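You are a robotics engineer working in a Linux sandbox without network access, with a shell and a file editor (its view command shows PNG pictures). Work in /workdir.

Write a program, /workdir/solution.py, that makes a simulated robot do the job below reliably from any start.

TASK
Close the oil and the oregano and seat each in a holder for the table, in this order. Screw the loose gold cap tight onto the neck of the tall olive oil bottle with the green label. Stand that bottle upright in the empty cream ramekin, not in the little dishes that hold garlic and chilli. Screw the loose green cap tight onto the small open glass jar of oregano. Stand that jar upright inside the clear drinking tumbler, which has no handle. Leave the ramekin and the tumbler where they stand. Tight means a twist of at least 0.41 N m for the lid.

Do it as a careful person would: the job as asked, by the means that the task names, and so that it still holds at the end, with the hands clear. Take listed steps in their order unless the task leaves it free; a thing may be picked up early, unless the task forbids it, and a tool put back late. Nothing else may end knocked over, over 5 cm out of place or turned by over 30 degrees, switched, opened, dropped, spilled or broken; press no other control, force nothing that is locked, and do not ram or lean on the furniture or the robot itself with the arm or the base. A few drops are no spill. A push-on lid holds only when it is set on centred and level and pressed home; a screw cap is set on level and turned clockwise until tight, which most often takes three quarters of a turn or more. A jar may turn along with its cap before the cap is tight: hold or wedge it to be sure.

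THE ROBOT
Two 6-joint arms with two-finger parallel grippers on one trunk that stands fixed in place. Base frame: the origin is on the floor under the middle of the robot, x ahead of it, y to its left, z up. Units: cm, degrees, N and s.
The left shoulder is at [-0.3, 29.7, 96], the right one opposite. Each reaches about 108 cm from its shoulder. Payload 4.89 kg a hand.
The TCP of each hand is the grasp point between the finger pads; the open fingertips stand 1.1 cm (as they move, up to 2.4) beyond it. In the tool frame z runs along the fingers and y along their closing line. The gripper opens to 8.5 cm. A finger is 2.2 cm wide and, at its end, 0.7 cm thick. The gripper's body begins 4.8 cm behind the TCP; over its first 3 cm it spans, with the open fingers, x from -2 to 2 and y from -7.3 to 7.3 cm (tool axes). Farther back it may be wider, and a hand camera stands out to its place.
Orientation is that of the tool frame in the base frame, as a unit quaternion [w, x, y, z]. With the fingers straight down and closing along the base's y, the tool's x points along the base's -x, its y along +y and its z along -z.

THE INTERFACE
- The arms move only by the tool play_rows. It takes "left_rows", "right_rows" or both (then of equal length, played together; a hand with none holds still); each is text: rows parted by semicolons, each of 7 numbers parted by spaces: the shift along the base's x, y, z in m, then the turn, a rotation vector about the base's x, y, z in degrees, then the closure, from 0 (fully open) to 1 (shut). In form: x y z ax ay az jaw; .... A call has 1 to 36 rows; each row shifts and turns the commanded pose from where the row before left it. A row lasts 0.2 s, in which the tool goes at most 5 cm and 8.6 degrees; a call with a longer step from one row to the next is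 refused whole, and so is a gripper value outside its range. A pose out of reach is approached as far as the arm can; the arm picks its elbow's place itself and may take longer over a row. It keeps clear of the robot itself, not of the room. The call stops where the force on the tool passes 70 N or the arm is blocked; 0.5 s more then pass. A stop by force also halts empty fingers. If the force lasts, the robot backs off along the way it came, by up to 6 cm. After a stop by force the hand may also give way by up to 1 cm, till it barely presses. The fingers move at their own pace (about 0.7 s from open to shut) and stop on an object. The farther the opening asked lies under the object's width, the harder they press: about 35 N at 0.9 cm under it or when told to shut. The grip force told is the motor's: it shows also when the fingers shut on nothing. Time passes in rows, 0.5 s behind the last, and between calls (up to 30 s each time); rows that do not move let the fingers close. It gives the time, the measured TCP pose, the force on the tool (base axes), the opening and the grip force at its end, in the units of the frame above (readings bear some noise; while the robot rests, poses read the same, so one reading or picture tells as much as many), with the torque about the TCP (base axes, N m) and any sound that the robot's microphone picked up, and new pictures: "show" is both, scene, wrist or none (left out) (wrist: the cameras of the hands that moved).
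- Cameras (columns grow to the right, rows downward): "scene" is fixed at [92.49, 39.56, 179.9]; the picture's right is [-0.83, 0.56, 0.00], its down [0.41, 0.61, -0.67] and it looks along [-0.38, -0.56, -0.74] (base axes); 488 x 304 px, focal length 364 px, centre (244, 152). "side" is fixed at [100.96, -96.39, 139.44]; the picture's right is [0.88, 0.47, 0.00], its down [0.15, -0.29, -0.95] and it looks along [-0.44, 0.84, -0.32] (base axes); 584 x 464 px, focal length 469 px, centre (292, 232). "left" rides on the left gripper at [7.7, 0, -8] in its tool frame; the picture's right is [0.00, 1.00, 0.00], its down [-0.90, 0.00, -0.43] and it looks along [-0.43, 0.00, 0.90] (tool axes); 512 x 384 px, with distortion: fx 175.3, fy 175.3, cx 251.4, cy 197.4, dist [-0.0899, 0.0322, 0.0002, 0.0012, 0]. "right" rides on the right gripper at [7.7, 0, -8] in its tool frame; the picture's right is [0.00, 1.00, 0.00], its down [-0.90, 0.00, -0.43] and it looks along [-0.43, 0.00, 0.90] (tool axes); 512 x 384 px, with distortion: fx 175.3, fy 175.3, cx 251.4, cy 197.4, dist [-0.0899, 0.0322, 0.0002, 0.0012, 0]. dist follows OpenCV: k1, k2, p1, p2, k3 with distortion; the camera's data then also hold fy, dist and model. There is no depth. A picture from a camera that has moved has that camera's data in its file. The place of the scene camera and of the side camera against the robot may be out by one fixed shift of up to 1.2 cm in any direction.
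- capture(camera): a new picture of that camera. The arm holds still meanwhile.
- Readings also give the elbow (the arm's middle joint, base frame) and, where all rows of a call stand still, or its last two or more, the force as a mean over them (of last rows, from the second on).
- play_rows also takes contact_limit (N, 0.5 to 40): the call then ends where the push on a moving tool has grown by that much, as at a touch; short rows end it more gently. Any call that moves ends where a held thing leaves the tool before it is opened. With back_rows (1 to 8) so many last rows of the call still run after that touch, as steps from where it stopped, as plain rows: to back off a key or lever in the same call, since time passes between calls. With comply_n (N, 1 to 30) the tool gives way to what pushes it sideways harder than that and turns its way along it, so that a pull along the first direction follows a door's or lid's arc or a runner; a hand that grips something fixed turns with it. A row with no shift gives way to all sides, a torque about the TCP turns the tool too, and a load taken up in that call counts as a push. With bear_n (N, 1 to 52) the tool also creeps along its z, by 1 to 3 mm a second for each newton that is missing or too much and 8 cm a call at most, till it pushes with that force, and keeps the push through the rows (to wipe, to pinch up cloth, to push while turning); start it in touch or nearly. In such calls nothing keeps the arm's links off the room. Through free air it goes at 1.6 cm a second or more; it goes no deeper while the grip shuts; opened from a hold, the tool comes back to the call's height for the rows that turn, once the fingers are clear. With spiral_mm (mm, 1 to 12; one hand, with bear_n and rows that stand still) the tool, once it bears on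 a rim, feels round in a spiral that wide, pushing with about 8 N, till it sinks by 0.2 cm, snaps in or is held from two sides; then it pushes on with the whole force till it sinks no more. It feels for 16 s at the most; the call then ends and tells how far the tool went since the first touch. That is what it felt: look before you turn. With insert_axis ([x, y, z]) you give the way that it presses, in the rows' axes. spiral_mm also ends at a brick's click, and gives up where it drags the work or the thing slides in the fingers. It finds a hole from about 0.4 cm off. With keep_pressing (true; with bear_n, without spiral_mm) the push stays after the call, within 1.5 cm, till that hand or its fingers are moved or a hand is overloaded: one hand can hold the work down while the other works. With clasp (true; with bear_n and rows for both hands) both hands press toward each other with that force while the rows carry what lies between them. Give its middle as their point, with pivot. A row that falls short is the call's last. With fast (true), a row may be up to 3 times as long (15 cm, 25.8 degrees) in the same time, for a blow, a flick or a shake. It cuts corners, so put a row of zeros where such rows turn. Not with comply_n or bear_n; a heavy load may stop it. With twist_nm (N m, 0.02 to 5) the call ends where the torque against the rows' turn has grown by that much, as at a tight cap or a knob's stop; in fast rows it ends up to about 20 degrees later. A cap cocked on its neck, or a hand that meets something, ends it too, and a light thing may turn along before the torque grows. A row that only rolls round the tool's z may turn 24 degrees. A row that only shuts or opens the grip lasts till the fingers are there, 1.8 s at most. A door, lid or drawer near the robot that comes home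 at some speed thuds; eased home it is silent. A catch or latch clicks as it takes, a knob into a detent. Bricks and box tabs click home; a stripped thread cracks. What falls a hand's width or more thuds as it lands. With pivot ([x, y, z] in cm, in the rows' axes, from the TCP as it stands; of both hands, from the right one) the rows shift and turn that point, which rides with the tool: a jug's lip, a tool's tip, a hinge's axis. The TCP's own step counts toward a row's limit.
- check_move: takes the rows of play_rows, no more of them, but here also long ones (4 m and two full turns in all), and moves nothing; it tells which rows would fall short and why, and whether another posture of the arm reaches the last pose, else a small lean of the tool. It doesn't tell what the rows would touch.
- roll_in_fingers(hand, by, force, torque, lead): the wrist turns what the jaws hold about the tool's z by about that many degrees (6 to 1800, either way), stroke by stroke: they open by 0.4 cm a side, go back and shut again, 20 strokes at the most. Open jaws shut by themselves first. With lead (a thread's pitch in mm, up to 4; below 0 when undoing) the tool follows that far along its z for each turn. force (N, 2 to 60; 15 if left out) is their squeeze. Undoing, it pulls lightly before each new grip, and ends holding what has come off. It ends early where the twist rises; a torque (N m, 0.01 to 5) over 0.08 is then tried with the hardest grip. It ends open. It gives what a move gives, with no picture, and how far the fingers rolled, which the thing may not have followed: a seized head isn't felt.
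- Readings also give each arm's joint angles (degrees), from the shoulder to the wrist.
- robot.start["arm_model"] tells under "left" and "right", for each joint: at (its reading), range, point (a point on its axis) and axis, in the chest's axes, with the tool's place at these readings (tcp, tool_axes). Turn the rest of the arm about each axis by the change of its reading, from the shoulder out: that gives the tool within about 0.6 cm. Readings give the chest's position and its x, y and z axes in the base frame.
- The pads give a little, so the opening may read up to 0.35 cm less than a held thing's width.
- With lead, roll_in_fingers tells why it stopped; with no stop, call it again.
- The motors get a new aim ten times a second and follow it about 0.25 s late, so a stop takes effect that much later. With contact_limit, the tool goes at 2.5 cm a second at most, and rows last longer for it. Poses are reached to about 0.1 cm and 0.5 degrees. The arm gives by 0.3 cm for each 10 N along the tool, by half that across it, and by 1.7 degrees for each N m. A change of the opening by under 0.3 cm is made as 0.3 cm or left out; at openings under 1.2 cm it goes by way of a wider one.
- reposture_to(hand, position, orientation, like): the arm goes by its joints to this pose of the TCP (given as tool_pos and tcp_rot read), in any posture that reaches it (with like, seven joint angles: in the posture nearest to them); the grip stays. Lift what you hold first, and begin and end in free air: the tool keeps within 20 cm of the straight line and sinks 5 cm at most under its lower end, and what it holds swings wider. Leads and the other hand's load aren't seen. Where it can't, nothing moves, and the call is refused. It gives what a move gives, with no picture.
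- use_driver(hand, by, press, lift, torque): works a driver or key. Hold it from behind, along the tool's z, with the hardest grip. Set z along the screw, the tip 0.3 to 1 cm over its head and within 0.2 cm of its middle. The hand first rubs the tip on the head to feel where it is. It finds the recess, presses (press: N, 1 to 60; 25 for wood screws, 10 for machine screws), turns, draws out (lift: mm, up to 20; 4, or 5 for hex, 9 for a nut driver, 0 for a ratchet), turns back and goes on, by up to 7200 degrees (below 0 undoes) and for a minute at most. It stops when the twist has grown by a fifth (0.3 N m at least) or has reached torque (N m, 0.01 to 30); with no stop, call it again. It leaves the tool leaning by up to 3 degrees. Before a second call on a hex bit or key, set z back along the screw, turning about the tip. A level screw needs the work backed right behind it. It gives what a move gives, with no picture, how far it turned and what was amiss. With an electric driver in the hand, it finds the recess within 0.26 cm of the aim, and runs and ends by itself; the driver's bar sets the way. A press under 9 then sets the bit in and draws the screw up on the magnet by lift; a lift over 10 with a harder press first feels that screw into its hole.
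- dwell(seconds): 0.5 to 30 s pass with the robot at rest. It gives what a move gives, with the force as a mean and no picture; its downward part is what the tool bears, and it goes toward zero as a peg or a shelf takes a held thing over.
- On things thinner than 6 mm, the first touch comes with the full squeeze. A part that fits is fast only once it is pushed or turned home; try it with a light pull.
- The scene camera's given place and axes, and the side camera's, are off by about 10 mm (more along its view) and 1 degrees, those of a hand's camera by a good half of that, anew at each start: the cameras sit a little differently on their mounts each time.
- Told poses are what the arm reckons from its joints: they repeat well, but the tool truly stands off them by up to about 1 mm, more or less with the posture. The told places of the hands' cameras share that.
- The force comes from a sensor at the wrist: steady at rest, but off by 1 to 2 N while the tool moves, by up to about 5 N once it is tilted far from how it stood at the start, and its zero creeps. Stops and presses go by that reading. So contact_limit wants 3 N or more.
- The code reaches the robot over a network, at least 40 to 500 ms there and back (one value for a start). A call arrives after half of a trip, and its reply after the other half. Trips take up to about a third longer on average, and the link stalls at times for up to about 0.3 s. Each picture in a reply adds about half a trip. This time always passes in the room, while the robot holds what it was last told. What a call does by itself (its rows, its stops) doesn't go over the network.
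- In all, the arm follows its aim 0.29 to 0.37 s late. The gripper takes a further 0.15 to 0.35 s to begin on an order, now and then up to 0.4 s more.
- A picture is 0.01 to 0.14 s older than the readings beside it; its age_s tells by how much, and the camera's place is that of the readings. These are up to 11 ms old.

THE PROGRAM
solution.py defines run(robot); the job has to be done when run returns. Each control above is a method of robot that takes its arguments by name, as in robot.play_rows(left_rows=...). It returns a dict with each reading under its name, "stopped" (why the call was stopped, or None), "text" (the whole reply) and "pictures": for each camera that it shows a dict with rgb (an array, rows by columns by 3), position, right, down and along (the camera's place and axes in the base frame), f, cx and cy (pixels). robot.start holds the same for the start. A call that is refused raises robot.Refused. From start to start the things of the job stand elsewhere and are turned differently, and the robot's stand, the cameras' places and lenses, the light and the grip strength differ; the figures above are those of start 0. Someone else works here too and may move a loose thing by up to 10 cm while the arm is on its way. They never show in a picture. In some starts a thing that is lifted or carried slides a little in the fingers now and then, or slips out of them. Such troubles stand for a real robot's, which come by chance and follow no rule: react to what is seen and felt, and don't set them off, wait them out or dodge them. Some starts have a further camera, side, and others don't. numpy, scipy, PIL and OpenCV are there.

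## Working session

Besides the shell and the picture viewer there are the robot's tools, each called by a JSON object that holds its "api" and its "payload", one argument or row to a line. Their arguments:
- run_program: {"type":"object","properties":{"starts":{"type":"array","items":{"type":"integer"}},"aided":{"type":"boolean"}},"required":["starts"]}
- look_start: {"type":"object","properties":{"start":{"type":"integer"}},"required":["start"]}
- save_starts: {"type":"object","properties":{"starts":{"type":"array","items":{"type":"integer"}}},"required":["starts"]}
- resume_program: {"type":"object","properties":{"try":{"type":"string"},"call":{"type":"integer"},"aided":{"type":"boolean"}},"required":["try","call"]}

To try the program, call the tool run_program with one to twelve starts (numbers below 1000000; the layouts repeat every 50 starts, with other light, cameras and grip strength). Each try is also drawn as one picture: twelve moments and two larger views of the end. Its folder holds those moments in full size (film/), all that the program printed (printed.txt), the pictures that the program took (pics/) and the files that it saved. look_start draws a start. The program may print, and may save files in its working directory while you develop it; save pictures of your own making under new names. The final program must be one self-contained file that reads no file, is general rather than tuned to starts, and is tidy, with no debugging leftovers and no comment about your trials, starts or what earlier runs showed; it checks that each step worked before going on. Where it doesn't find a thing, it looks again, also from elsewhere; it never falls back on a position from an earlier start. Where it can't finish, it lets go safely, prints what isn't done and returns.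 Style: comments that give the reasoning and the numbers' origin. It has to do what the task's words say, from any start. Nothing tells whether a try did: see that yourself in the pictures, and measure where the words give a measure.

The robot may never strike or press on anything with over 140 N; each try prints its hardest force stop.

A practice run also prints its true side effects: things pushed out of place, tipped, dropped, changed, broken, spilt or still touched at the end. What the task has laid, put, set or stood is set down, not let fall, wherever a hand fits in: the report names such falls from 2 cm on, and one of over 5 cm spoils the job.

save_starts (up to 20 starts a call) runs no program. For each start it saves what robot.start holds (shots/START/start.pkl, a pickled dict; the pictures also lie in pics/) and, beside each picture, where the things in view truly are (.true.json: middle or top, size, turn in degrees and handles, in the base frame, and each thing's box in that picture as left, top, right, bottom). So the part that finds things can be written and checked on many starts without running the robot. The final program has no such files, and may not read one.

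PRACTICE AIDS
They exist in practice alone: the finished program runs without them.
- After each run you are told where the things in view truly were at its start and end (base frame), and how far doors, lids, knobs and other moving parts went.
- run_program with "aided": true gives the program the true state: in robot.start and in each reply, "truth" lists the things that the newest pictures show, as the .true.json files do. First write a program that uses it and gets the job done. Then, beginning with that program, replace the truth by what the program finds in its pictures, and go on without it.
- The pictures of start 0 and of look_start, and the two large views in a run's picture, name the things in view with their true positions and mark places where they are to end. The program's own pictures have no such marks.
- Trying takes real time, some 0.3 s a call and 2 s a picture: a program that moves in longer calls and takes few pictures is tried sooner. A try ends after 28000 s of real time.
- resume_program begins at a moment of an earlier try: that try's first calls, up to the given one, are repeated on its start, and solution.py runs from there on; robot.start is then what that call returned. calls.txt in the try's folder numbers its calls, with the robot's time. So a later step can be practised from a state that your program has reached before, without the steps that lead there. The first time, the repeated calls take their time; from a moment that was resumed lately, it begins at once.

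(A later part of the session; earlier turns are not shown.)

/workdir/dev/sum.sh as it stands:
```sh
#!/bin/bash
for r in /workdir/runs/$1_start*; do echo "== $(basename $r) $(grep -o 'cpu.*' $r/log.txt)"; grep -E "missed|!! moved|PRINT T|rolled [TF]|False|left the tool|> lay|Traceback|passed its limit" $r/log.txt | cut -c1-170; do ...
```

{"api": "run_program", "payload": {
  "starts": [256,257,258,259,260,261,262,263,264,265,266,267],
  "aided": true
}}

```text
start 256: the program ran to its end; ended at 624 s after 239 calls; force stops 0; side effects: none; picture: runs/037_start256/film.png
truly, at the start (base frame, cm): olive oil bottle middle [66.8, 13.3, 105.8], turned 61.0 degrees; ramekin middle [74.1, 40.5, 93.7], turned 41.0 degrees; spice jar middle [67.5, -19.7, 96.4], turned -144.0 degrees; tumbler middle [74.1, -39.1, 96.0], turned 150.0 degrees
truly, at the end (base frame, cm): olive oil bottle middle [74.1, 40.4, 106.6], turned 97.0 degrees; ramekin middle [74.1, 40.5, 93.7], turned 41.0 degrees; spice jar middle [74.2, -39.3, 97.6], turned -170.0 degrees; tumbler middle [74.1, -39.1, 96.0], turned 150.0 degrees; lid middle [74.1, 40.4, 120.3], turned 18.0 degrees; lid middle [74.2, -39.3, 102.0], turned 78.0 degrees
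truly, parts that move: back left burner knob turns from 0 (shut) to 165 (open) degrees: 0 at the start, 0 to 0 on the way, 0 at the end; top drawer slides from 0 (shut) to 575 (open) mm: 0 at the start, 0 to 0 on the way, 0 at the end; second drawer slides from 0 (shut) to 575 (open) mm: 0 at the start, 0 to 0 on the way, 0 at the end; kitchen scale tare button slides from 0 (shut) to 2 (open) mm: -0 at the start, -0 to -0 on the way, -0 at the end; front left burner knob turns from 0 (shut) to 165 (open) degrees: 0 at the start, 0 to 0 on the way, 0 at the end
Both are closed and stand in their holders.

start 257: the program ran to its end; ended at 570 s after 238 calls; force stops 0; side effects: none; picture: runs/037_start257/film.png
truly, at the start (base frame, cm): olive oil bottle middle [72.0, 22.8, 105.8], turned -77.0 degrees; ramekin middle [66.6, 33.5, 93.7], turned -23.0 degrees; spice jar middle [79.4, 12.2, 96.4], turned -165.0 degrees; tumbler middle [80.1, -43.9, 96.0], turned 82.0 degrees
truly, at the end (base frame, cm): olive oil bottle middle [66.4, 33.4, 106.6], turned -92.0 degrees; ramekin middle [66.4, 33.4, 93.7], turned -23.0 degrees; spice jar middle [80.1, -43.9, 97.6], turned 171.0 degrees; tumbler middle [80.1, -43.9, 96.0], turned 82.0 degrees; lid middle [66.4, 33.4, 120.3], turned 11.0 degrees; lid middle [80.1, -43.9, 102.0], turned 36.0 degrees
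truly, parts that move: back left burner knob turns from 0 (shut) to 165 (open) degrees: 0 at the start, 0 to 0 on the way, 0 at the end; top drawer slides from 0 (shut) to 575 (open) mm: 0 at the start, 0 to 0 on the way, 0 at the end; second drawer slides from 0 (shut) to 575 (open) mm: 0 at the start, 0 to 0 on the way, 0 at the end
Both are closed and stand in their holders.

start 258: the program ran to its end; ended at 572 s after 207 calls; force stops 0; side effects: none; picture: runs/037_start258/film.png
truly, at the start (base frame, cm): olive oil bottle middle [75.8, 11.7, 105.8], turned 67.0 degrees; ramekin middle [82.6, 43.3, 93.7], turned -107.0 degrees; spice jar middle [83.0, -8.1, 96.4], turned -68.0 degrees; tumbler middle [69.7, -19.8, 96.0], turned 144.0 degrees
truly, at the end (base frame, cm): olive oil bottle middle [82.5, 43.3, 106.6], turned 101.0 degrees; ramekin middle [82.6, 43.3, 93.7], turned -107.0 degrees; spice jar middle [69.4, -19.8, 97.6], turned -83.0 degrees; tumbler middle [69.7, -19.8, 96.0], turned 144.0 degrees; lid middle [82.5, 43.3, 120.3], turned 81.0 degrees; lid middle [69.4, -19.8, 102.0], turned -44.0 degrees
truly, parts that move: back left burner knob turns from 0 (shut) to 165 (open) degrees: 0 at the start, 0 to 0 on the way, 0 at the end; top drawer slides from 0 (shut) to 575 (open) mm: 0 at the start, 0 to 0 on the way, 0 at the end; front left burner knob turns from 0 (shut) to 165 (open) degrees: 0 at the start, 0 to 0 on the way, 0 at the end; second drawer slides from 0 (shut) to 575 (open) mm: 0 at the start, 0 to 0 on the way, 0 at the end; kitchen scale tare button slides from 0 (shut) to 2 (open) mm: -0 at the start, -0 to -0 on the way, -0 at the end
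Both are closed and stand in their holders.

start 259: the program ran to its end; ended at 544 s after 211 calls; force stops 0; side effects: none; picture: runs/037_start259/film.png
truly, at the start (base frame, cm): olive oil bottle middle [78.1, 4.5, 105.8], turned 49.0 degrees; ramekin middle [76.9, 44.1, 93.7], turned 151.0 degrees; spice jar middle [57.6, 10.6, 96.4], turned 89.0 degrees; tumbler middle [78.7, -38.0, 96.0], turned 81.0 degrees
truly, at the end (base frame, cm): olive oil bottle middle [76.5, 44.2, 106.6], turned 103.0 degrees; ramekin middle [76.6, 44.2, 93.7], turned 150.0 degrees; spice jar middle [78.4, -38.1, 97.6], turned 69.0 degrees; tumbler middle [78.7, -38.0, 96.0], turned 81.0 degrees; lid middle [76.5, 44.2, 120.3], turned -144.0 degrees; lid middle [78.4, -38.1, 102.0], turned 83.0 degrees
truly, parts that move: back left burner knob turns from 0 (shut) to 165 (open) degrees: 0 at the start, 0 to 0 on the way, 0 at the end; top drawer slides from 0 (shut) to 575 (open) mm: 0 at the start, 0 to 0 on the way, 0 at the end; kitchen scale tare button slides from 0 (shut) to 2 (open) mm: -0 at the start, -0 to -0 on the way, -0 at the end; second drawer slides from 0 (shut) to 575 (open) mm: 0 at the start, 0 to 0 on the way, 0 at the end
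Both are closed and stand in their holders.

start 260: the program ran to its end; ended at 545 s after 226 calls; force stops 0; side effects: none; picture: runs/037_start260/film.png
truly, at the start (base frame, cm): olive oil bottle middle [70.3, 8.4, 105.8], turned -167.0 degrees; ramekin middle [76.6, 36.8, 93.7], turned -79.0 degrees; spice jar middle [65.0, -21.1, 96.4], turned -110.0 degrees; tumbler middle [63.1, -45.4, 96.0], turned 37.0 degrees
truly, at the end (base frame, cm): olive oil bottle middle [76.3, 36.8, 106.6], turned -179.0 degrees; ramekin middle [76.4, 36.8, 93.7], turned -79.0 degrees; spice jar middle [62.8, -45.5, 97.6], turned -129.0 degrees; tumbler middle [63.1, -45.4, 96.0], turned 37.0 degrees; lid middle [76.3, 36.8, 120.3], turned 146.0 degrees; lid middle [62.8, -45.5, 102.0], turned 86.0 degrees
truly, parts that move: kitchen scale tare button slides from 0 (shut) to 2 (open) mm: -0 at the start, -0 to -0 on the way, -0 at the end; back left burner knob turns from 0 (shut) to 165 (open) degrees: 0 at the start, 0 to 0 on the way, 0 at the end; top drawer slides from 0 (shut) to 575 (open) mm: 0 at the start, 0 to 0 on the way, 0 at the end; second drawer slides from 0 (shut) to 575 (open) mm: 0 at the start, 0 to 0 on the way, 0 at the end; front left burner knob turns from 0 (shut) to 165 (open) degrees: 0 at the start, 0 to 0 on the way, 0 at the end
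Both are closed and stand in their holders.

start 261: the program ran to its end; ended at 636 s after 226 calls; force stops 0; side effects: none; picture: runs/037_start261/film.png
truly, at the start (base frame, cm): olive oil bottle middle [78.8, 31.2, 105.8], turned -22.0 degrees; ramekin middle [67.1, 37.9, 93.7], turned 86.0 degrees; spice jar middle [83.3, -1.8, 96.4], turned -49.0 degrees; tumbler middle [80.6, -23.4, 96.0], turned 156.0 degrees
truly, at the end (base frame, cm): olive oil bottle middle [67.1, 37.9, 106.6], turned 6.0 degrees; ramekin middle [67.1, 37.9, 93.7], turned 86.0 degrees; spice jar middle [80.3, -23.6, 97.6], turned -69.0 degrees; tumbler middle [80.6, -23.4, 96.0], turned 156.0 degrees; lid middle [67.1, 37.9, 120.4], turned -24.0 degrees; lid middle [80.3, -23.6, 102.0], turned -49.0 degrees
truly, parts that move: back left burner knob turns from 0 (shut) to 165 (open) degrees: 0 at the start, 0 to 0 on the way, 0 at the end; top drawer slides from 0 (shut) to 575 (open) mm: 0 at the start, 0 to 0 on the way, 0 at the end; kitchen scale tare button slides from 0 (shut) to 2 (open) mm: -0 at the start, -0 to -0 on the way, -0 at the end; second drawer slides from 0 (shut) to 575 (open) mm: 0 at the start, 0 to 0 on the way, 0 at the end; front left burner knob turns from 0 (shut) to 165 (open) degrees: 0 at the start, 0 to 0 on the way, 0 at the end
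Both are closed and stand in their holders.

start 262: the program ran to its end; ended at 595 s after 221 calls; force stops 0; side effects: none; picture: runs/037_start262/film.png
truly, at the start (base frame, cm): olive oil bottle middle [77.2, 2.4, 105.8], turned -115.0 degrees; ramekin middle [74.6, 44.9, 93.7], turned 132.0 degrees; spice jar middle [86.8, 0.0, 96.4], turned 47.0 degrees; tumbler middle [86.8, -26.4, 96.0], turned 75.0 degrees
truly, at the end (base frame, cm): olive oil bottle middle [74.7, 45.0, 106.6], turned -80.0 degrees; ramekin middle [74.6, 44.9, 93.7], turned 132.0 degrees; spice jar middle [86.7, -26.5, 97.6], turned 21.0 degrees; tumbler middle [86.8, -26.4, 96.0], turned 75.0 degrees; lid middle [74.7, 45.0, 120.3], turned 25.0 degrees
truly, parts that move: back left burner knob turns from 0 (shut) to 165 (open) degrees: 0 at the start, 0 to 0 on the way, 0 at the end; top drawer slides from 0 (shut) to 575 (open) mm: 0 at the start, 0 to 0 on the way, 0 at the end; second drawer slides from 0 (shut) to 575 (open) mm: 0 at the start, 0 to 0 on the way, 0 at the end; front left burner knob turns from 0 (shut) to 165 (open) degrees: 0 at the start, 0 to 0 on the way, 0 at the end; kitchen scale tare button slides from 0 (shut) to 2 (open) mm: -0 at the start, -0 to -0 on the way, -0 at the end
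Both are closed and stand in their holders.

start 263: the program ran to its end; ended at 567 s after 200 calls; force stops 0; side effects: none; picture: runs/037_start263/film.png
truly, at the start (base frame, cm): olive oil bottle middle [66.9, 25.4, 105.8], turned -22.0 degrees; ramekin middle [74.9, 38.7, 93.7], turned 26.0 degrees; spice jar middle [62.7, -4.5, 96.4], turned -15.0 degrees; tumbler middle [69.8, -18.5, 96.0], turned -108.0 degrees
truly, at the end (base frame, cm): olive oil bottle middle [74.7, 38.8, 106.6], turned 10.0 degrees; ramekin middle [74.8, 38.8, 93.7], turned 26.0 degrees; spice jar middle [69.5, -18.2, 97.6], turned -28.0 degrees; tumbler middle [69.8, -18.5, 96.0], turned -108.0 degrees; lid middle [74.7, 38.8, 120.3], turned 49.0 degrees; lid middle [69.5, -18.2, 102.0], turned -28.0 degrees
truly, parts that move: back left burner knob turns from 0 (shut) to 165 (open) degrees: 0 at the start, 0 to 0 on the way, 0 at the end; top drawer slides from 0 (shut) to 575 (open) mm: 0 at the start, 0 to 0 on the way, 0 at the end; front left burner knob turns from 0 (shut) to 165 (open) degrees: 0 at the start, 0 to 0 on the way, 0 at the end; second drawer slides from 0 (shut) to 575 (open) mm: 0 at the start, 0 to 0 on the way, 0 at the end; kitchen scale tare button slides from 0 (shut) to 2 (open) mm: -0 at the start, -0 to -0 on the way, -0 at the end
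Both are closed and stand in their holders.

start 264: the program ran to its end; ended at 638 s after 203 calls; force stops 0; side effects: none; picture: runs/037_start264/film.png
truly, at the start (base frame, cm): olive oil bottle middle [63.8, 14.0, 105.8], turned 9.0 degrees; ramekin middle [66.7, 34.5, 93.7], turned -117.0 degrees; spice jar middle [84.9, -18.3, 96.4], turned 144.0 degrees; tumbler middle [79.6, -28.5, 96.0], turned 91.0 degrees
truly, at the end (base frame, cm): olive oil bottle middle [66.6, 34.3, 106.6], turned 3.0 degrees; ramekin middle [66.6, 34.4, 93.7], turned -117.0 degrees; spice jar middle [79.7, -28.6, 97.6], turned 124.0 degrees; tumbler middle [79.6, -28.5, 96.0], turned 92.0 degrees; lid middle [66.6, 34.3, 120.3], turned 23.0 degrees; lid middle [79.7, -28.6, 102.0], turned -125.0 degrees
truly, parts that move: back left burner knob turns from 0 (shut) to 165 (open) degrees: 0 at the start, 0 to 0 on the way, 0 at the end; top drawer slides from 0 (shut) to 575 (open) mm: 0 at the start, 0 to 0 on the way, 0 at the end; second drawer slides from 0 (shut) to 575 (open) mm: 0 at the start, 0 to 0 on the way, 0 at the end; front left burner knob turns from 0 (shut) to 165 (open) degrees: 0 at the start, 0 to 0 on the way, 0 at the end
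Both are closed and stand in their holders.

start 265: the program ran to its end; ended at 602 s after 229 calls; force stops 0; side effects: none; picture: runs/037_start265/film.png
truly, at the start (base frame, cm): olive oil bottle middle [82.8, -2.3, 105.8], turned 26.0 degrees; ramekin middle [79.5, 40.9, 93.7], turned -108.0 degrees; spice jar middle [78.1, -15.2, 96.4], turned 19.0 degrees; tumbler middle [77.4, -36.4, 96.0], turned -146.0 degrees
truly, at the end (base frame, cm): olive oil bottle middle [79.5, 40.9, 106.6], turned 92.0 degrees; ramekin middle [79.5, 40.9, 93.7], turned -108.0 degrees; spice jar middle [76.9, -36.3, 97.6], turned 6.0 degrees; tumbler middle [77.4, -36.4, 96.0], turned -146.0 degrees; lid middle [79.5, 40.9, 120.3], turned 34.0 degrees; lid middle [76.9, -36.3, 102.0], turned 81.0 degrees
truly, parts that move: back left burner knob turns from 0 (shut) to 165 (open) degrees: 0 at the start, 0 to 0 on the way, 0 at the end; top drawer slides from 0 (shut) to 575 (open) mm: 0 at the start, 0 to 0 on the way, 0 at the end; second drawer slides from 0 (shut) to 575 (open) mm: 0 at the start, 0 to 0 on the way, 0 at the end; kitchen scale tare button slides from 0 (shut) to 2 (open) mm: -0 at the start, -0 to -0 on the way, -0 at the end
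Both are closed and stand in their holders.

start 266: the program ran to its end; ended at 657 s after 245 calls; force stops 0; side effects: none; picture: runs/037_start266/film.png
truly, at the start (base frame, cm): olive oil bottle middle [66.9, 14.0, 105.8], turned 17.0 degrees; ramekin middle [74.2, 36.2, 93.7], turned -6.0 degrees; spice jar middle [79.3, -14.2, 96.4], turned 144.0 degrees; tumbler middle [60.4, -41.7, 96.0], turned 142.0 degrees
truly, at the end (base frame, cm): olive oil bottle middle [74.1, 36.2, 106.6], turned 10.0 degrees; ramekin middle [74.2, 36.2, 93.7], turned -6.0 degrees; spice jar middle [60.2, -41.9, 97.6], turned 107.0 degrees; tumbler middle [60.4, -41.7, 96.0], turned 142.0 degrees; lid middle [74.1, 36.2, 120.4], turned 42.0 degrees; lid middle [60.2, -41.9, 102.0], turned 70.0 degrees
truly, parts that move: kitchen scale tare button slides from 0 (shut) to 2 (open) mm: -0 at the start, -0 to -0 on the way, -0 at the end; top drawer slides from 0 (shut) to 575 (open) mm: 0 at the start, 0 to 0 on the way, 0 at the end; second drawer slides from 0 (shut) to 575 (open) mm: 0 at the start, 0 to 0 on the way, 0 at the end; back left burner knob turns from 0 (shut) to 165 (open) degrees: 0 at the start, 0 to 0 on the way, 0 at the end; front left burner knob turns from 0 (shut) to 165 (open) degrees: 0 at the start, 0 to 0 on the way, 0 at the end
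Both are closed and stand in their holders.

start 267: the program ran to its end; ended at 581 s after 213 calls; force stops 0; side effects: none; picture: runs/037_start267/film.png
truly, at the start (base frame, cm): olive oil bottle middle [59.8, -2.9, 105.8], turned 174.0 degrees; ramekin middle [64.6, 44.0, 93.7], turned 172.0 degrees; spice jar middle [80.9, -17.9, 96.4], turned 110.0 degrees; tumbler middle [60.8, -37.0, 96.0], turned -39.0 degrees
truly, at the end (base frame, cm): olive oil bottle middle [64.5, 44.0, 106.6], turned -170.0 degrees; ramekin middle [64.6, 44.0, 93.7], turned 172.0 degrees; spice jar middle [60.7, -36.9, 97.6], turned 76.0 degrees; tumbler middle [60.8, -37.0, 96.0], turned -39.0 degrees; lid middle [64.5, 44.0, 120.3], turned 21.0 degrees; lid middle [60.7, -36.9, 102.0], turned 71.0 degrees
truly, parts that move: kitchen scale tare button slides from 0 (shut) to 2 (open) mm: -0 at the start, -0 to -0 on the way, -0 at the end; back left burner knob turns from 0 (shut) to 165 (open) degrees: 0 at the start, 0 to 0 on the way, 0 at the end; top drawer slides from 0 (shut) to 575 (open) mm: 0 at the start, 0 to 0 on the way, 0 at the end; second drawer slides from 0 (shut) to 575 (open) mm: 0 at the start, 0 to 0 on the way, 0 at the end; front left burner knob turns from 0 (shut) to 165 (open) degrees: 0 at the start, 0 to 0 on the way, 0 at the end
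Both are closed and stand in their holders.
```

```bash
cd /workdir; dev/sum.sh 037 | grep -v "rolled True [23]\|confirm jar"
```

```text
== 037_start256 cpu 65 calls 239 pics 56
 265.6 > lay bottle (call 90)
 297.4 > lay bottle (call 108)
== 037_start257 cpu 59 calls 238 pics 53
  72.2 > lay bottle (call 36)
== 037_start258 cpu 80 calls 207 pics 48
== 037_start259 cpu 52 calls 211 pics 49
== 037_start260 cpu 47 calls 226 pics 50
 232.6 > lay bottle (call 91)
== 037_start261 cpu 66 calls 226 pics 51
== 037_start262 cpu 76 calls 221 pics 51
== 037_start263 cpu 65 calls 200 pics 46
== 037_start264 cpu 72 calls 203 pics 48
== 037_start265 cpu 72 calls 229 pics 52
  68.1 > lay bottle (call 34)
 471.5     caught False
== 037_start266 cpu 52 calls 245 pics 58
  80.3 > lay bottle (call 38)
 312.8 > lay bottle (call 109)
 500.0     caught False
== 037_start267 cpu 68 calls 213 pics 50
```

{"api": "run_program", "payload": {
  "starts": [268,269,270,271,272,273,274,275,276,277,278,279],
  "aided": true
}}

```text
start 268: the program ran to its end; ended at 599 s after 207 calls; force stops 0; side effects: none; picture: runs/038_start268/film.png
truly, at the start (base frame, cm): olive oil bottle middle [65.9, 21.4, 105.8], turned 26.0 degrees; ramekin middle [66.6, 43.4, 93.7], turned -63.0 degrees; spice jar middle [79.4, -12.5, 96.4], turned 89.0 degrees; tumbler middle [70.4, -25.4, 96.0], turned 125.0 degrees
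truly, at the end (base frame, cm): olive oil bottle middle [66.5, 43.1, 106.6], turned 13.0 degrees; ramekin middle [66.4, 43.2, 93.7], turned -64.0 degrees; spice jar middle [70.3, -25.3, 97.6], turned 61.0 degrees; tumbler middle [70.4, -25.4, 96.0], turned 125.0 degrees; lid middle [66.5, 43.1, 120.3], turned 67.0 degrees; lid middle [70.3, -25.3, 102.0], turned 65.0 degrees
truly, parts that move: back left burner knob turns from 0 (shut) to 165 (open) degrees: 0 at the start, 0 to 0 on the way, 0 at the end; top drawer slides from 0 (shut) to 575 (open) mm: 0 at the start, 0 to 0 on the way, 0 at the end; front left burner knob turns from 0 (shut) to 165 (open) degrees: 0 at the start, 0 to 0 on the way, 0 at the end; second drawer slides from 0 (shut) to 575 (open) mm: 0 at the start, 0 to 0 on the way, 0 at the end
Both are closed and stand in their holders.

start 269: the program ran to its end; ended at 597 s after 208 calls; force stops 0; side effects: none; picture: runs/038_start269/film.png
truly, at the start (base frame, cm): olive oil bottle middle [75.6, 11.0, 105.8], turned 173.0 degrees; ramekin middle [77.5, 21.3, 93.7], turned 161.0 degrees; spice jar middle [73.9, -14.9, 96.4], turned 127.0 degrees; tumbler middle [82.4, -29.0, 96.0], turned 54.0 degrees
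truly, at the end (base frame, cm): olive oil bottle middle [77.4, 21.4, 106.6], turned 176.0 degrees; ramekin middle [77.4, 21.4, 93.7], turned 161.0 degrees; spice jar middle [82.8, -30.0, 97.6], turned 104.0 degrees; tumbler middle [82.4, -29.0, 96.0], turned 54.0 degrees; lid middle [77.4, 21.4, 120.3], turned 40.0 degrees; lid middle [82.8, -30.0, 102.0], turned 81.0 degrees
truly, parts that move: back left burner knob turns from 0 (shut) to 165 (open) degrees: 0 at the start, 0 to 0 on the way, 0 at the end; top drawer slides from 0 (shut) to 575 (open) mm: 0 at the start, 0 to 0 on the way, 0 at the end; second drawer slides from 0 (shut) to 575 (open) mm: 0 at the start, 0 to 0 on the way, 0 at the end
Both are closed and stand in their holders.

start 270: the program ran to its end; ended at 596 s after 220 calls; force stops 0; side effects: none; picture: runs/038_start270/film.png
truly, at the start (base frame, cm): olive oil bottle middle [77.0, 2.2, 105.8], turned -8.0 degrees; ramekin middle [67.3, 35.7, 93.7], turned 95.0 degrees; spice jar middle [63.6, -8.5, 96.4], turned -87.0 degrees; tumbler middle [68.9, -31.9, 96.0], turned -19.0 degrees
truly, at the end (base frame, cm): olive oil bottle middle [67.0, 35.7, 106.6], turned -1.0 degrees; ramekin middle [67.1, 35.7, 93.7], turned 95.0 degrees; spice jar middle [68.8, -31.7, 97.6], turned -107.0 degrees; tumbler middle [68.9, -31.9, 96.0], turned -19.0 degrees; lid middle [67.0, 35.7, 120.3], turned -20.0 degrees; lid middle [68.8, -31.7, 102.0], turned -123.0 degrees
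truly, parts that move: back left burner knob turns from 0 (shut) to 165 (open) degrees: 0 at the start, 0 to 0 on the way, 0 at the end; top drawer slides from 0 (shut) to 575 (open) mm: 0 at the start, 0 to 0 on the way, 0 at the end; second drawer slides from 0 (shut) to 575 (open) mm: 0 at the start, 0 to 0 on the way, 0 at the end; front left burner knob turns from 0 (shut) to 165 (open) degrees: 0 at the start, 0 to 0 on the way, 0 at the end
Both are closed and stand in their holders.

start 271: the program ran to its end; ended at 535 s after 202 calls; force stops 0; side effects: none; picture: runs/038_start271/film.png
truly, at the start (base frame, cm): olive oil bottle middle [86.9, 16.0, 105.8], turned 79.0 degrees; ramekin middle [80.1, 30.5, 93.7], turned -148.0 degrees; spice jar middle [81.1, -3.0, 96.4], turned -121.0 degrees; tumbler middle [86.7, -25.0, 96.0], turned -16.0 degrees
truly, at the end (base frame, cm): olive oil bottle middle [80.2, 30.4, 106.6], turned 89.0 degrees; ramekin middle [80.1, 30.5, 93.7], turned -148.0 degrees; spice jar middle [86.6, -25.3, 97.6], turned -134.0 degrees; tumbler middle [86.7, -25.0, 96.0], turned -16.0 degrees; lid middle [80.2, 30.4, 120.3], turned 17.0 degrees
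truly, parts that move: back left burner knob turns from 0 (shut) to 165 (open) degrees: 0 at the start, 0 to 0 on the way, 0 at the end; top drawer slides from 0 (shut) to 575 (open) mm: 0 at the start, 0 to 0 on the way, 0 at the end; second drawer slides from 0 (shut) to 575 (open) mm: 0 at the start, 0 to 0 on the way, 0 at the end; front left burner knob turns from 0 (shut) to 165 (open) degrees: 0 at the start, 0 to 0 on the way, 0 at the end
Both are closed and stand in their holders.

start 272: the program ran to its end; ended at 927 s after 348 calls; force stops 0; side effects: spice jar was dropped, not set down; picture: runs/038_start272/film.png
truly, at the start (base frame, cm): olive oil bottle middle [79.3, 29.6, 105.8], turned 5.0 degrees; ramekin middle [67.8, 26.7, 93.7], turned 68.0 degrees; spice jar middle [78.8, -9.0, 96.4], turned -49.0 degrees; tumbler middle [67.6, -16.4, 96.0], turned 82.0 degrees
truly, at the end (base frame, cm): olive oil bottle middle [67.8, 26.8, 106.6], turned -6.0 degrees; ramekin middle [67.8, 26.8, 93.7], turned 69.0 degrees; spice jar middle [67.9, -16.0, 97.6], turned -35.0 degrees; tumbler middle [67.6, -16.5, 96.0], turned 81.0 degrees; lid middle [67.8, 26.8, 120.3], turned -80.0 degrees; lid middle [67.9, -16.0, 102.0], turned 127.0 degrees
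truly, parts that move: back left burner knob turns from 0 (shut) to 165 (open) degrees: 0 at the start, 0 to 0 on the way, 0 at the end; kitchen scale tare button slides from 0 (shut) to 2 (open) mm: -0 at the start, -0 to -0 on the way, -0 at the end; top drawer slides from 0 (shut) to 575 (open) mm: 0 at the start, 0 to 0 on the way, 0 at the end; second drawer slides from 0 (shut) to 575 (open) mm: 0 at the start, 0 to 0 on the way, 0 at the end; front left burner knob turns from 0 (shut) to 165 (open) degrees: 0 at the start, 0 to 0 on the way, 0 at the end
Trouble in screwing the gold cap onto the bottle: the right hand was stopped: stopped in row 6 (right hand): the held thing left the tool; the commanded pose is now the measured one.
Trouble in screwing the gold cap onto the bottle: the gold cap stopped on the rim of the bottle.
Trouble in standing the jar in the tumbler: the right hand was stopped: stopped in row 7 (right hand): the held thing left the tool; the commanded pose is now the measured one.
Both are closed and stand in their holders.

start 273: the program ran to its end; ended at 549 s after 211 calls; force stops 0; side effects: none; picture: runs/038_start273/film.png
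truly, at the start (base frame, cm): olive oil bottle middle [74.5, 1.8, 105.8], turned -98.0 degrees; ramekin middle [78.7, 15.3, 93.7], turned -116.0 degrees; spice jar middle [65.6, -1.1, 96.4], turned 131.0 degrees; tumbler middle [79.3, -39.4, 96.0], turned -76.0 degrees
truly, at the end (base frame, cm): olive oil bottle middle [78.6, 15.3, 106.6], turned -101.0 degrees; ramekin middle [78.7, 15.3, 93.7], turned -116.0 degrees; spice jar middle [79.5, -39.4, 97.6], turned 108.0 degrees; tumbler middle [79.3, -39.4, 96.0], turned -76.0 degrees; lid middle [78.6, 15.3, 120.3], turned 80.0 degrees; lid middle [79.5, -39.4, 102.0], turned 102.0 degrees
truly, parts that move: back left burner knob turns from 0 (shut) to 165 (open) degrees: 0 at the start, 0 to 0 on the way, 0 at the end; top drawer slides from 0 (shut) to 575 (open) mm: 0 at the start, 0 to 0 on the way, 0 at the end; second drawer slides from 0 (shut) to 575 (open) mm: 0 at the start, 0 to 0 on the way, 0 at the end
Both are closed and stand in their holders.

start 274: the program ran to its end; ended at 592 s after 221 calls; force stops 0; side effects: none; picture: runs/038_start274/film.png
truly, at the start (base frame, cm): olive oil bottle middle [75.5, -6.4, 105.8], turned -9.0 degrees; ramekin middle [79.8, 33.4, 93.7], turned 18.0 degrees; spice jar middle [94.8, -24.8, 96.4], turned 100.0 degrees; tumbler middle [86.8, -12.0, 96.0], turned -22.0 degrees
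truly, at the end (base frame, cm): olive oil bottle middle [79.7, 33.4, 106.6], turned 2.0 degrees; ramekin middle [79.7, 33.4, 93.7], turned 18.0 degrees; spice jar middle [86.7, -11.9, 97.6], turned 75.0 degrees; tumbler middle [86.8, -12.0, 96.0], turned -22.0 degrees; lid middle [79.7, 33.4, 120.4], turned 58.0 degrees
truly, parts that move: top drawer slides from 0 (shut) to 575 (open) mm: 0 at the start, 0 to 0 on the way, 0 at the end; second drawer slides from 0 (shut) to 575 (open) mm: 0 at the start, 0 to 0 on the way, 0 at the end; kitchen scale tare button slides from 0 (shut) to 2 (open) mm: -0 at the start, -0 to -0 on the way, -0 at the end; back left burner knob turns from 0 (shut) to 165 (open) degrees: 0 at the start, 0 to 0 on the way, 0 at the end
Both are closed and stand in their holders.

start 275: the program ran to its end; ended at 564 s after 211 calls; force stops 0; side effects: none; picture: runs/038_start275/film.png
truly, at the start (base frame, cm): olive oil bottle middle [76.1, 4.6, 105.8], turned 56.0 degrees; ramekin middle [64.8, 20.3, 93.7], turned -17.0 degrees; spice jar middle [83.3, -11.9, 96.4], turned 124.0 degrees; tumbler middle [77.6, -38.8, 96.0], turned -43.0 degrees
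truly, at the end (base frame, cm): olive oil bottle middle [64.7, 20.2, 106.6], turned 75.0 degrees; ramekin middle [64.7, 20.2, 93.7], turned -18.0 degrees; spice jar middle [77.6, -38.7, 97.6], turned 102.0 degrees; tumbler middle [77.6, -38.8, 96.0], turned -43.0 degrees; lid middle [64.7, 20.2, 120.3], turned 3.0 degrees; lid middle [77.6, -38.7, 102.0], turned 39.0 degrees
truly, parts that move: back left burner knob turns from 0 (shut) to 165 (open) degrees: 0 at the start, 0 to 0 on the way, 0 at the end; top drawer slides from 0 (shut) to 575 (open) mm: 0 at the start, 0 to 0 on the way, 0 at the end; second drawer slides from 0 (shut) to 575 (open) mm: 0 at the start, 0 to 0 on the way, 0 at the end
Both are closed and stand in their holders.

start 276: the program ran to its end; ended at 557 s after 221 calls; force stops 0; side effects: none; picture: runs/038_start276/film.png
truly, at the start (base frame, cm): olive oil bottle middle [71.9, 2.8, 105.8], turned 34.0 degrees; ramekin middle [75.4, 40.6, 93.7], turned -146.0 degrees; spice jar middle [57.5, -22.8, 96.4], turned -174.0 degrees; tumbler middle [63.1, -39.8, 96.0], turned 150.0 degrees
truly, at the end (base frame, cm): olive oil bottle middle [75.4, 40.5, 106.6], turned 99.0 degrees; ramekin middle [75.3, 40.5, 93.7], turned -146.0 degrees; spice jar middle [62.5, -38.9, 97.6], turned -176.0 degrees; tumbler middle [63.1, -39.8, 96.0], turned 150.0 degrees; lid middle [75.4, 40.5, 120.3], turned 108.0 degrees; lid middle [62.5, -38.9, 102.0], turned 111.0 degrees
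truly, parts that move: kitchen scale tare button slides from 0 (shut) to 2 (open) mm: -0 at the start, -0 to -0 on the way, -0 at the end; top drawer slides from 0 (shut) to 575 (open) mm: 0 at the start, 0 to 0 on the way, 0 at the end; second drawer slides from 0 (shut) to 575 (open) mm: 0 at the start, 0 to 0 on the way, 0 at the end; back left burner knob turns from 0 (shut) to 165 (open) degrees: 0 at the start, 0 to 0 on the way, 0 at the end; front left burner knob turns from 0 (shut) to 165 (open) degrees: 0 at the start, 0 to 0 on the way, 0 at the end
Both are closed and stand in their holders.

start 277: the program ran to its end; ended at 846 s after 303 calls; force stops 0; side effects: none; picture: runs/038_start277/film.png
truly, at the start (base frame, cm): olive oil bottle middle [66.3, 12.8, 105.8], turned 104.0 degrees; ramekin middle [68.1, 29.6, 93.7], turned 136.0 degrees; spice jar middle [92.2, -19.1, 96.4], turned -64.0 degrees; tumbler middle [76.4, -43.7, 96.0], turned 176.0 degrees
truly, at the end (base frame, cm): olive oil bottle middle [68.0, 29.7, 106.6], turned 85.0 degrees; ramekin middle [68.0, 29.7, 93.7], turned 136.0 degrees; spice jar middle [76.0, -43.2, 97.6], turned -76.0 degrees; tumbler middle [76.4, -43.7, 96.0], turned 176.0 degrees; lid middle [68.0, 29.7, 120.3], turned 13.0 degrees; lid middle [76.0, -43.2, 102.0], turned 87.0 degrees
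truly, parts that move: back left burner knob turns from 0 (shut) to 165 (open) degrees: 0 at the start, 0 to 0 on the way, 0 at the end; top drawer slides from 0 (shut) to 575 (open) mm: 0 at the start, 0 to 0 on the way, 0 at the end; second drawer slides from 0 (shut) to 575 (open) mm: 0 at the start, 0 to 0 on the way, 0 at the end
Trouble in screwing the green cap onto the jar: the jar has slipped out.
Both are closed and stand in their holders.

start 278: the program ran to its end; ended at 596 s after 236 calls; force stops 0; side effects: none; picture: runs/038_start278/film.png
truly, at the start (base frame, cm): olive oil bottle middle [66.1, 13.7, 105.8], turned -171.0 degrees; ramekin middle [81.3, 20.1, 93.7], turned 171.0 degrees; spice jar middle [65.8, -18.7, 96.4], turned 7.0 degrees; tumbler middle [69.2, -36.0, 96.0], turned -152.0 degrees
truly, at the end (base frame, cm): olive oil bottle middle [81.3, 20.1, 106.6], turned 174.0 degrees; ramekin middle [81.3, 20.1, 93.7], turned 171.0 degrees; spice jar middle [69.5, -37.0, 97.6], turned -11.0 degrees; tumbler middle [69.2, -36.0, 96.0], turned -152.0 degrees; lid middle [69.5, -37.0, 102.0], turned 113.0 degrees; lid middle [81.3, 20.1, 120.3], turned -2.0 degrees
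truly, parts that move: back left burner knob turns from 0 (shut) to 165 (open) degrees: 0 at the start, 0 to 0 on the way, 0 at the end; top drawer slides from 0 (shut) to 575 (open) mm: 0 at the start, 0 to 0 on the way, 0 at the end; second drawer slides from 0 (shut) to 575 (open) mm: 0 at the start, 0 to 0 on the way, 0 at the end; front left burner knob turns from 0 (shut) to 165 (open) degrees: 0 at the start, 0 to 0 on the way, 0 at the end
Both are closed and stand in their holders.

start 279: the program ran to its end; ended at 519 s after 210 calls; force stops 0; side effects: none; picture: runs/038_start279/film.png
truly, at the start (base frame, cm): olive oil bottle middle [73.9, 11.0, 105.8], turned 91.0 degrees; ramekin middle [67.5, 34.5, 93.7], turned 2.0 degrees; spice jar middle [80.0, -6.3, 96.4], turned 72.0 degrees; tumbler middle [76.3, -45.5, 96.0], turned -140.0 degrees
truly, at the end (base frame, cm): olive oil bottle middle [67.4, 34.3, 106.6], turned 93.0 degrees; ramekin middle [67.4, 34.4, 93.7], turned 2.0 degrees; spice jar middle [76.4, -45.7, 97.6], turned 51.0 degrees; tumbler middle [76.3, -45.5, 96.0], turned -140.0 degrees; lid middle [67.4, 34.3, 120.3], turned 21.0 degrees; lid middle [76.4, -45.7, 102.0], turned 54.0 degrees
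truly, parts that move: back left burner knob turns from 0 (shut) to 165 (open) degrees: 0 at the start, 0 to 0 on the way, 0 at the end; top drawer slides from 0 (shut) to 575 (open) mm: 0 at the start, 0 to 0 on the way, 0 at the end; second drawer slides from 0 (shut) to 575 (open) mm: 0 at the start, 0 to 0 on the way, 0 at the end; kitchen scale tare button slides from 0 (shut) to 2 (open) mm: -0 at the start, -0 to -0 on the way, -0 at the end
Both are closed and stand in their holders.
```

```bash
cd /workdir; dev/sum.sh 038 | grep -v "rolled True [23]\|confirm jar"
```

```text
== 038_start268 cpu 73 calls 207 pics 46
== 038_start269 cpu 54 calls 208 pics 48
== 038_start270 cpu 59 calls 220 pics 50
  70.6 > lay bottle (call 34)
== 038_start271 cpu 66 calls 202 pics 46
== 038_start272 cpu 144 calls 348 pics 89
 160.3   call 51 play_rows STOP stopped in row 6 (right hand): the held thing left the tool; the commanded pose is now the measured one
 160.3 PRINT Trouble in screwing the gold cap onto the bottle: the right hand was stopped: stopped in row 6 (right hand): the held thing left the tool; the commanded pose
 324.4     caught False
 348.1     caught False
 349.8     insert gold cap False [ 75.71 -27.91 122.04] err [ 0.01 -0.01 -0.36] tilt 0.1/179 gap 3.16 F [-0.1, -0.9, -1.3] T [0.13, -0.07, 0.04]
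 349.8 PRINT Trouble in screwing the gold cap onto the bottle: the gold cap stopped on the rim of the bottle.
 365.0 > lay bottle (call 125)
 914.7   call 342 play_rows STOP stopped in row 7 (right hand): the held thing left the tool; the commanded pose is now the measured one
 914.7 PRINT Trouble in standing the jar in the tumbler: the right hand was stopped: stopped in row 7 (right hand): the held thing left the tool; the commanded pose is no
== 038_start273 cpu 55 calls 211 pics 50
 378.7     missed {'tumbler'} [37] err [0.08 0.   0.  ] tilt 0.0/0
 389.8     missed {'tumbler'} [41] err [-0.36  0.06  0.  ] tilt 0.0/0
== 038_start274 cpu 72 calls 221 pics 51
== 038_start275 cpu 60 calls 211 pics 48
== 038_start276 cpu 44 calls 221 pics 50
  67.8 > lay bottle (call 34)
== 038_start277 cpu 75 calls 303 pics 77
 100.0 > lay bottle (call 41)
 465.5   call 163 play_rows STOP stopped in row 5 (right hand): the held thing left the tool; the commanded pose is now the measured one
 465.5 PRINT Trouble in screwing the green cap onto the jar: the jar has slipped out.
 517.4     missed {'jar'} [52] err [-7.3   0.06  0.  ] tilt 0.0/0
 592.6     missed {'jar'} [62] err [0.07 0.23 0.  ] tilt 0.0/0
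== 038_start278 cpu 62 calls 236 pics 54
  82.9 > lay bottle (call 35)
 298.9 > lay bottle (call 105)
== 038_start279 cpu 57 calls 210 pics 48
```

```bash
cd /workdir && tail -24 runs/038_start272/log.txt | head -16 | cut -c1-200; sed -n '340,348p' runs/038_start272/calls.txt; echo; grep -n -A22 "465.5   call 163" runs/038_start277/log.txt | cut -c1-190
```

```text
 868.0   call 320 play_rows STOP stopped in row 8 (right hand): the force on the tool changed by as much as was asked; the commanded pose now l
 872.4 > stand jar tumbler (call 323)
 875.9 > release jar (call 324)
 891.1     candidates tumbler [82, 83] 0.84 0.84 [ 67.7 -16.4] | 0.38 0.38 [84.2 -5.2] err [ 0.1  -0.03  0.  ] tilt 0.0/0
 891.1 > take jar [ 67.7  -16.42  92.6 ] (call 331)
 899.4     candidates jar [84, 85] 0.78 0.78 [78.7 -8.8] | 0.05 0.21 [ 68.2 -22.1] err [0.01 0.08 0.  ] tilt 0.0/0
 902.8     confirm jar [86] score 0.84 True [78.74 -8.82 91.4 ] err [0.04 0.08 0.  ] tilt 0.0/0  
 909.6     shut_on jar  [78.73 -8.81 91.4 ] err [0.03 0.09 0.  ] tilt 0.0/0 gap 3.84 
 914.7   call 342 play_rows STOP stopped in row 7 (right hand): the held thing left the tool; the commanded pose is now the measured one
 914.7 PRINT Trouble in standing the jar in the tumbler: the right hand was stopped: stopped in row 7 (right hand): the held thing left the tool; the commanded pose is now the measured one.
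 914.7 > let_go (call 342)
 917.4 > check_stands jar tumbler (call 343)
 923.7     confirm jar [88] score 0.61 True [ 67.9  -15.94  92.6 ] err [0.   0.06 0.  ] tilt 0.0/0  
 923.7     sees_round tumbler [87, 88] score 0.78 True [ 67.7  -16.42  91.4 ] err [0.1  0.08 0.  ] tilt 0.0/0  
 923.7 > let_go (call 347)
 927.0 > let_go (call 348)
340 909.6 s play_rows
341 912.7 s play_rows
342 914.7 s play_rows
343 917.4 s play_rows
344 920.2 s play_rows
345 920.3 s capture
346 923.7 s play_rows
347 923.8 s capture
348 927.0 s play_rows

78: 465.5   call 163 play_rows STOP stopped in row 5 (right hand): the held thing left the tool; the commanded pose is now the measured one
79- 465.5 PRINT Trouble in screwing the green cap onto the jar: the jar has slipped out.
80- 465.5 > let_go (call 163)
81- 469.5 > survey (call 164)
82- 509.0     candidates tumbler survey 0.68 0.68 [ 76.6 -43.4] | 0.30 0.30 [ 69.5 -60.8] err [0.24 0.26 0.  ] tilt 0.0/0
83- 509.0     candidates green cap survey 0.82 0.82 [70.1 -9.7] | 0.16 0.34 [91.  21.7] err [0.11 0.32 0.  ] tilt 0.0/0 (old)
84- 509.0     candidates jar survey 0.41 0.41 [ 90.6 -18.6] | 0.34 0.34 [ 62.2 -55.1] err [0.05 0.36 0.  ] tilt 0.0/0
85- 517.4     missed {'jar'} [52] err [-7.3   0.06  0.  ] tilt 0.0/0
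86- 521.6     candidates jar [52, 53] 0.64 0.64 [ 90.6 -18.7] | 0.31 0.31 [95.4 -8.1] err [0.1 0.3 0. ] tilt 0.0/0
87- 535.2     candidates jar [54, 55, 56] 0.63 0.63 [ 90.5 -18.9] | 0.21 0.21 [ 91.9 -28.4] err [-0.03  0.06  0.  ] tilt 0.0/0
88- 540.4 > take jar [ 83.25 -19.    91.4 ] (call 196)
89- 551.1     candidates jar [57, 58] 0.70 0.70 [ 90.6 -18.8] | 0.29 0.29 [103.7 -16.5] err [0.09 0.17 0.  ] tilt 0.0/0
90- 554.7     confirm jar [59] score 0.74 True [ 90.6  -18.82  91.4 ] err [0.1  0.18 0.  ] tilt 0.0/0  
91- 568.2     shut_on jar  [ 90.6  -18.81  91.4 ] err [0.1  0.09 0.  ] tilt 0.0/1 gap 3.28 
92- 568.2 > set_down jar (call 208)
93- 572.2     carry jar  [ 83.24 -19.03  92.27] err [ 0.14  0.17 -0.03] tilt 0.0/1 gap 3.28 F [1.9, 0.0, -1.8] T [0.0, 0.2, 0.04]
94- 574.3     lower jar 0.009999999999990905 [ 83.29 -19.03  91.41] err [0.09 0.17 0.01] tilt 0.0/1 gap 3.28 F [1.1, 0.2, -0.1] T [-0.01, 0.06, 0.02]
95- 574.3 > release jar (call 211)
96- 586.5     candidates jar [60, 61] 0.73 0.73 [ 83.3 -19.1] | 0.24 0.24 [ 81.2 -22.2] err [0.08 0.24 0.  ] tilt 0.0/0
97- 586.5 > take green cap [ 83.27 -19.07 101.4 ] (call 217)
98- 592.6     missed {'jar'} [62] err [0.07 0.23 0.  ] tilt 0.0/0
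99- 596.8     candidates green cap [62, 63] 0.92 0.92 [70.  -9.8] | -0.08 0.24 [ 84.8 -19.4] err [0.02 0.19 0.  ] tilt 0.0/0
100- 600.5     confirm green cap [64] score 0.92 True [70.03 -9.8  91.4 ] err [0.03 0.2  0.  ] tilt 0.0/0  
```

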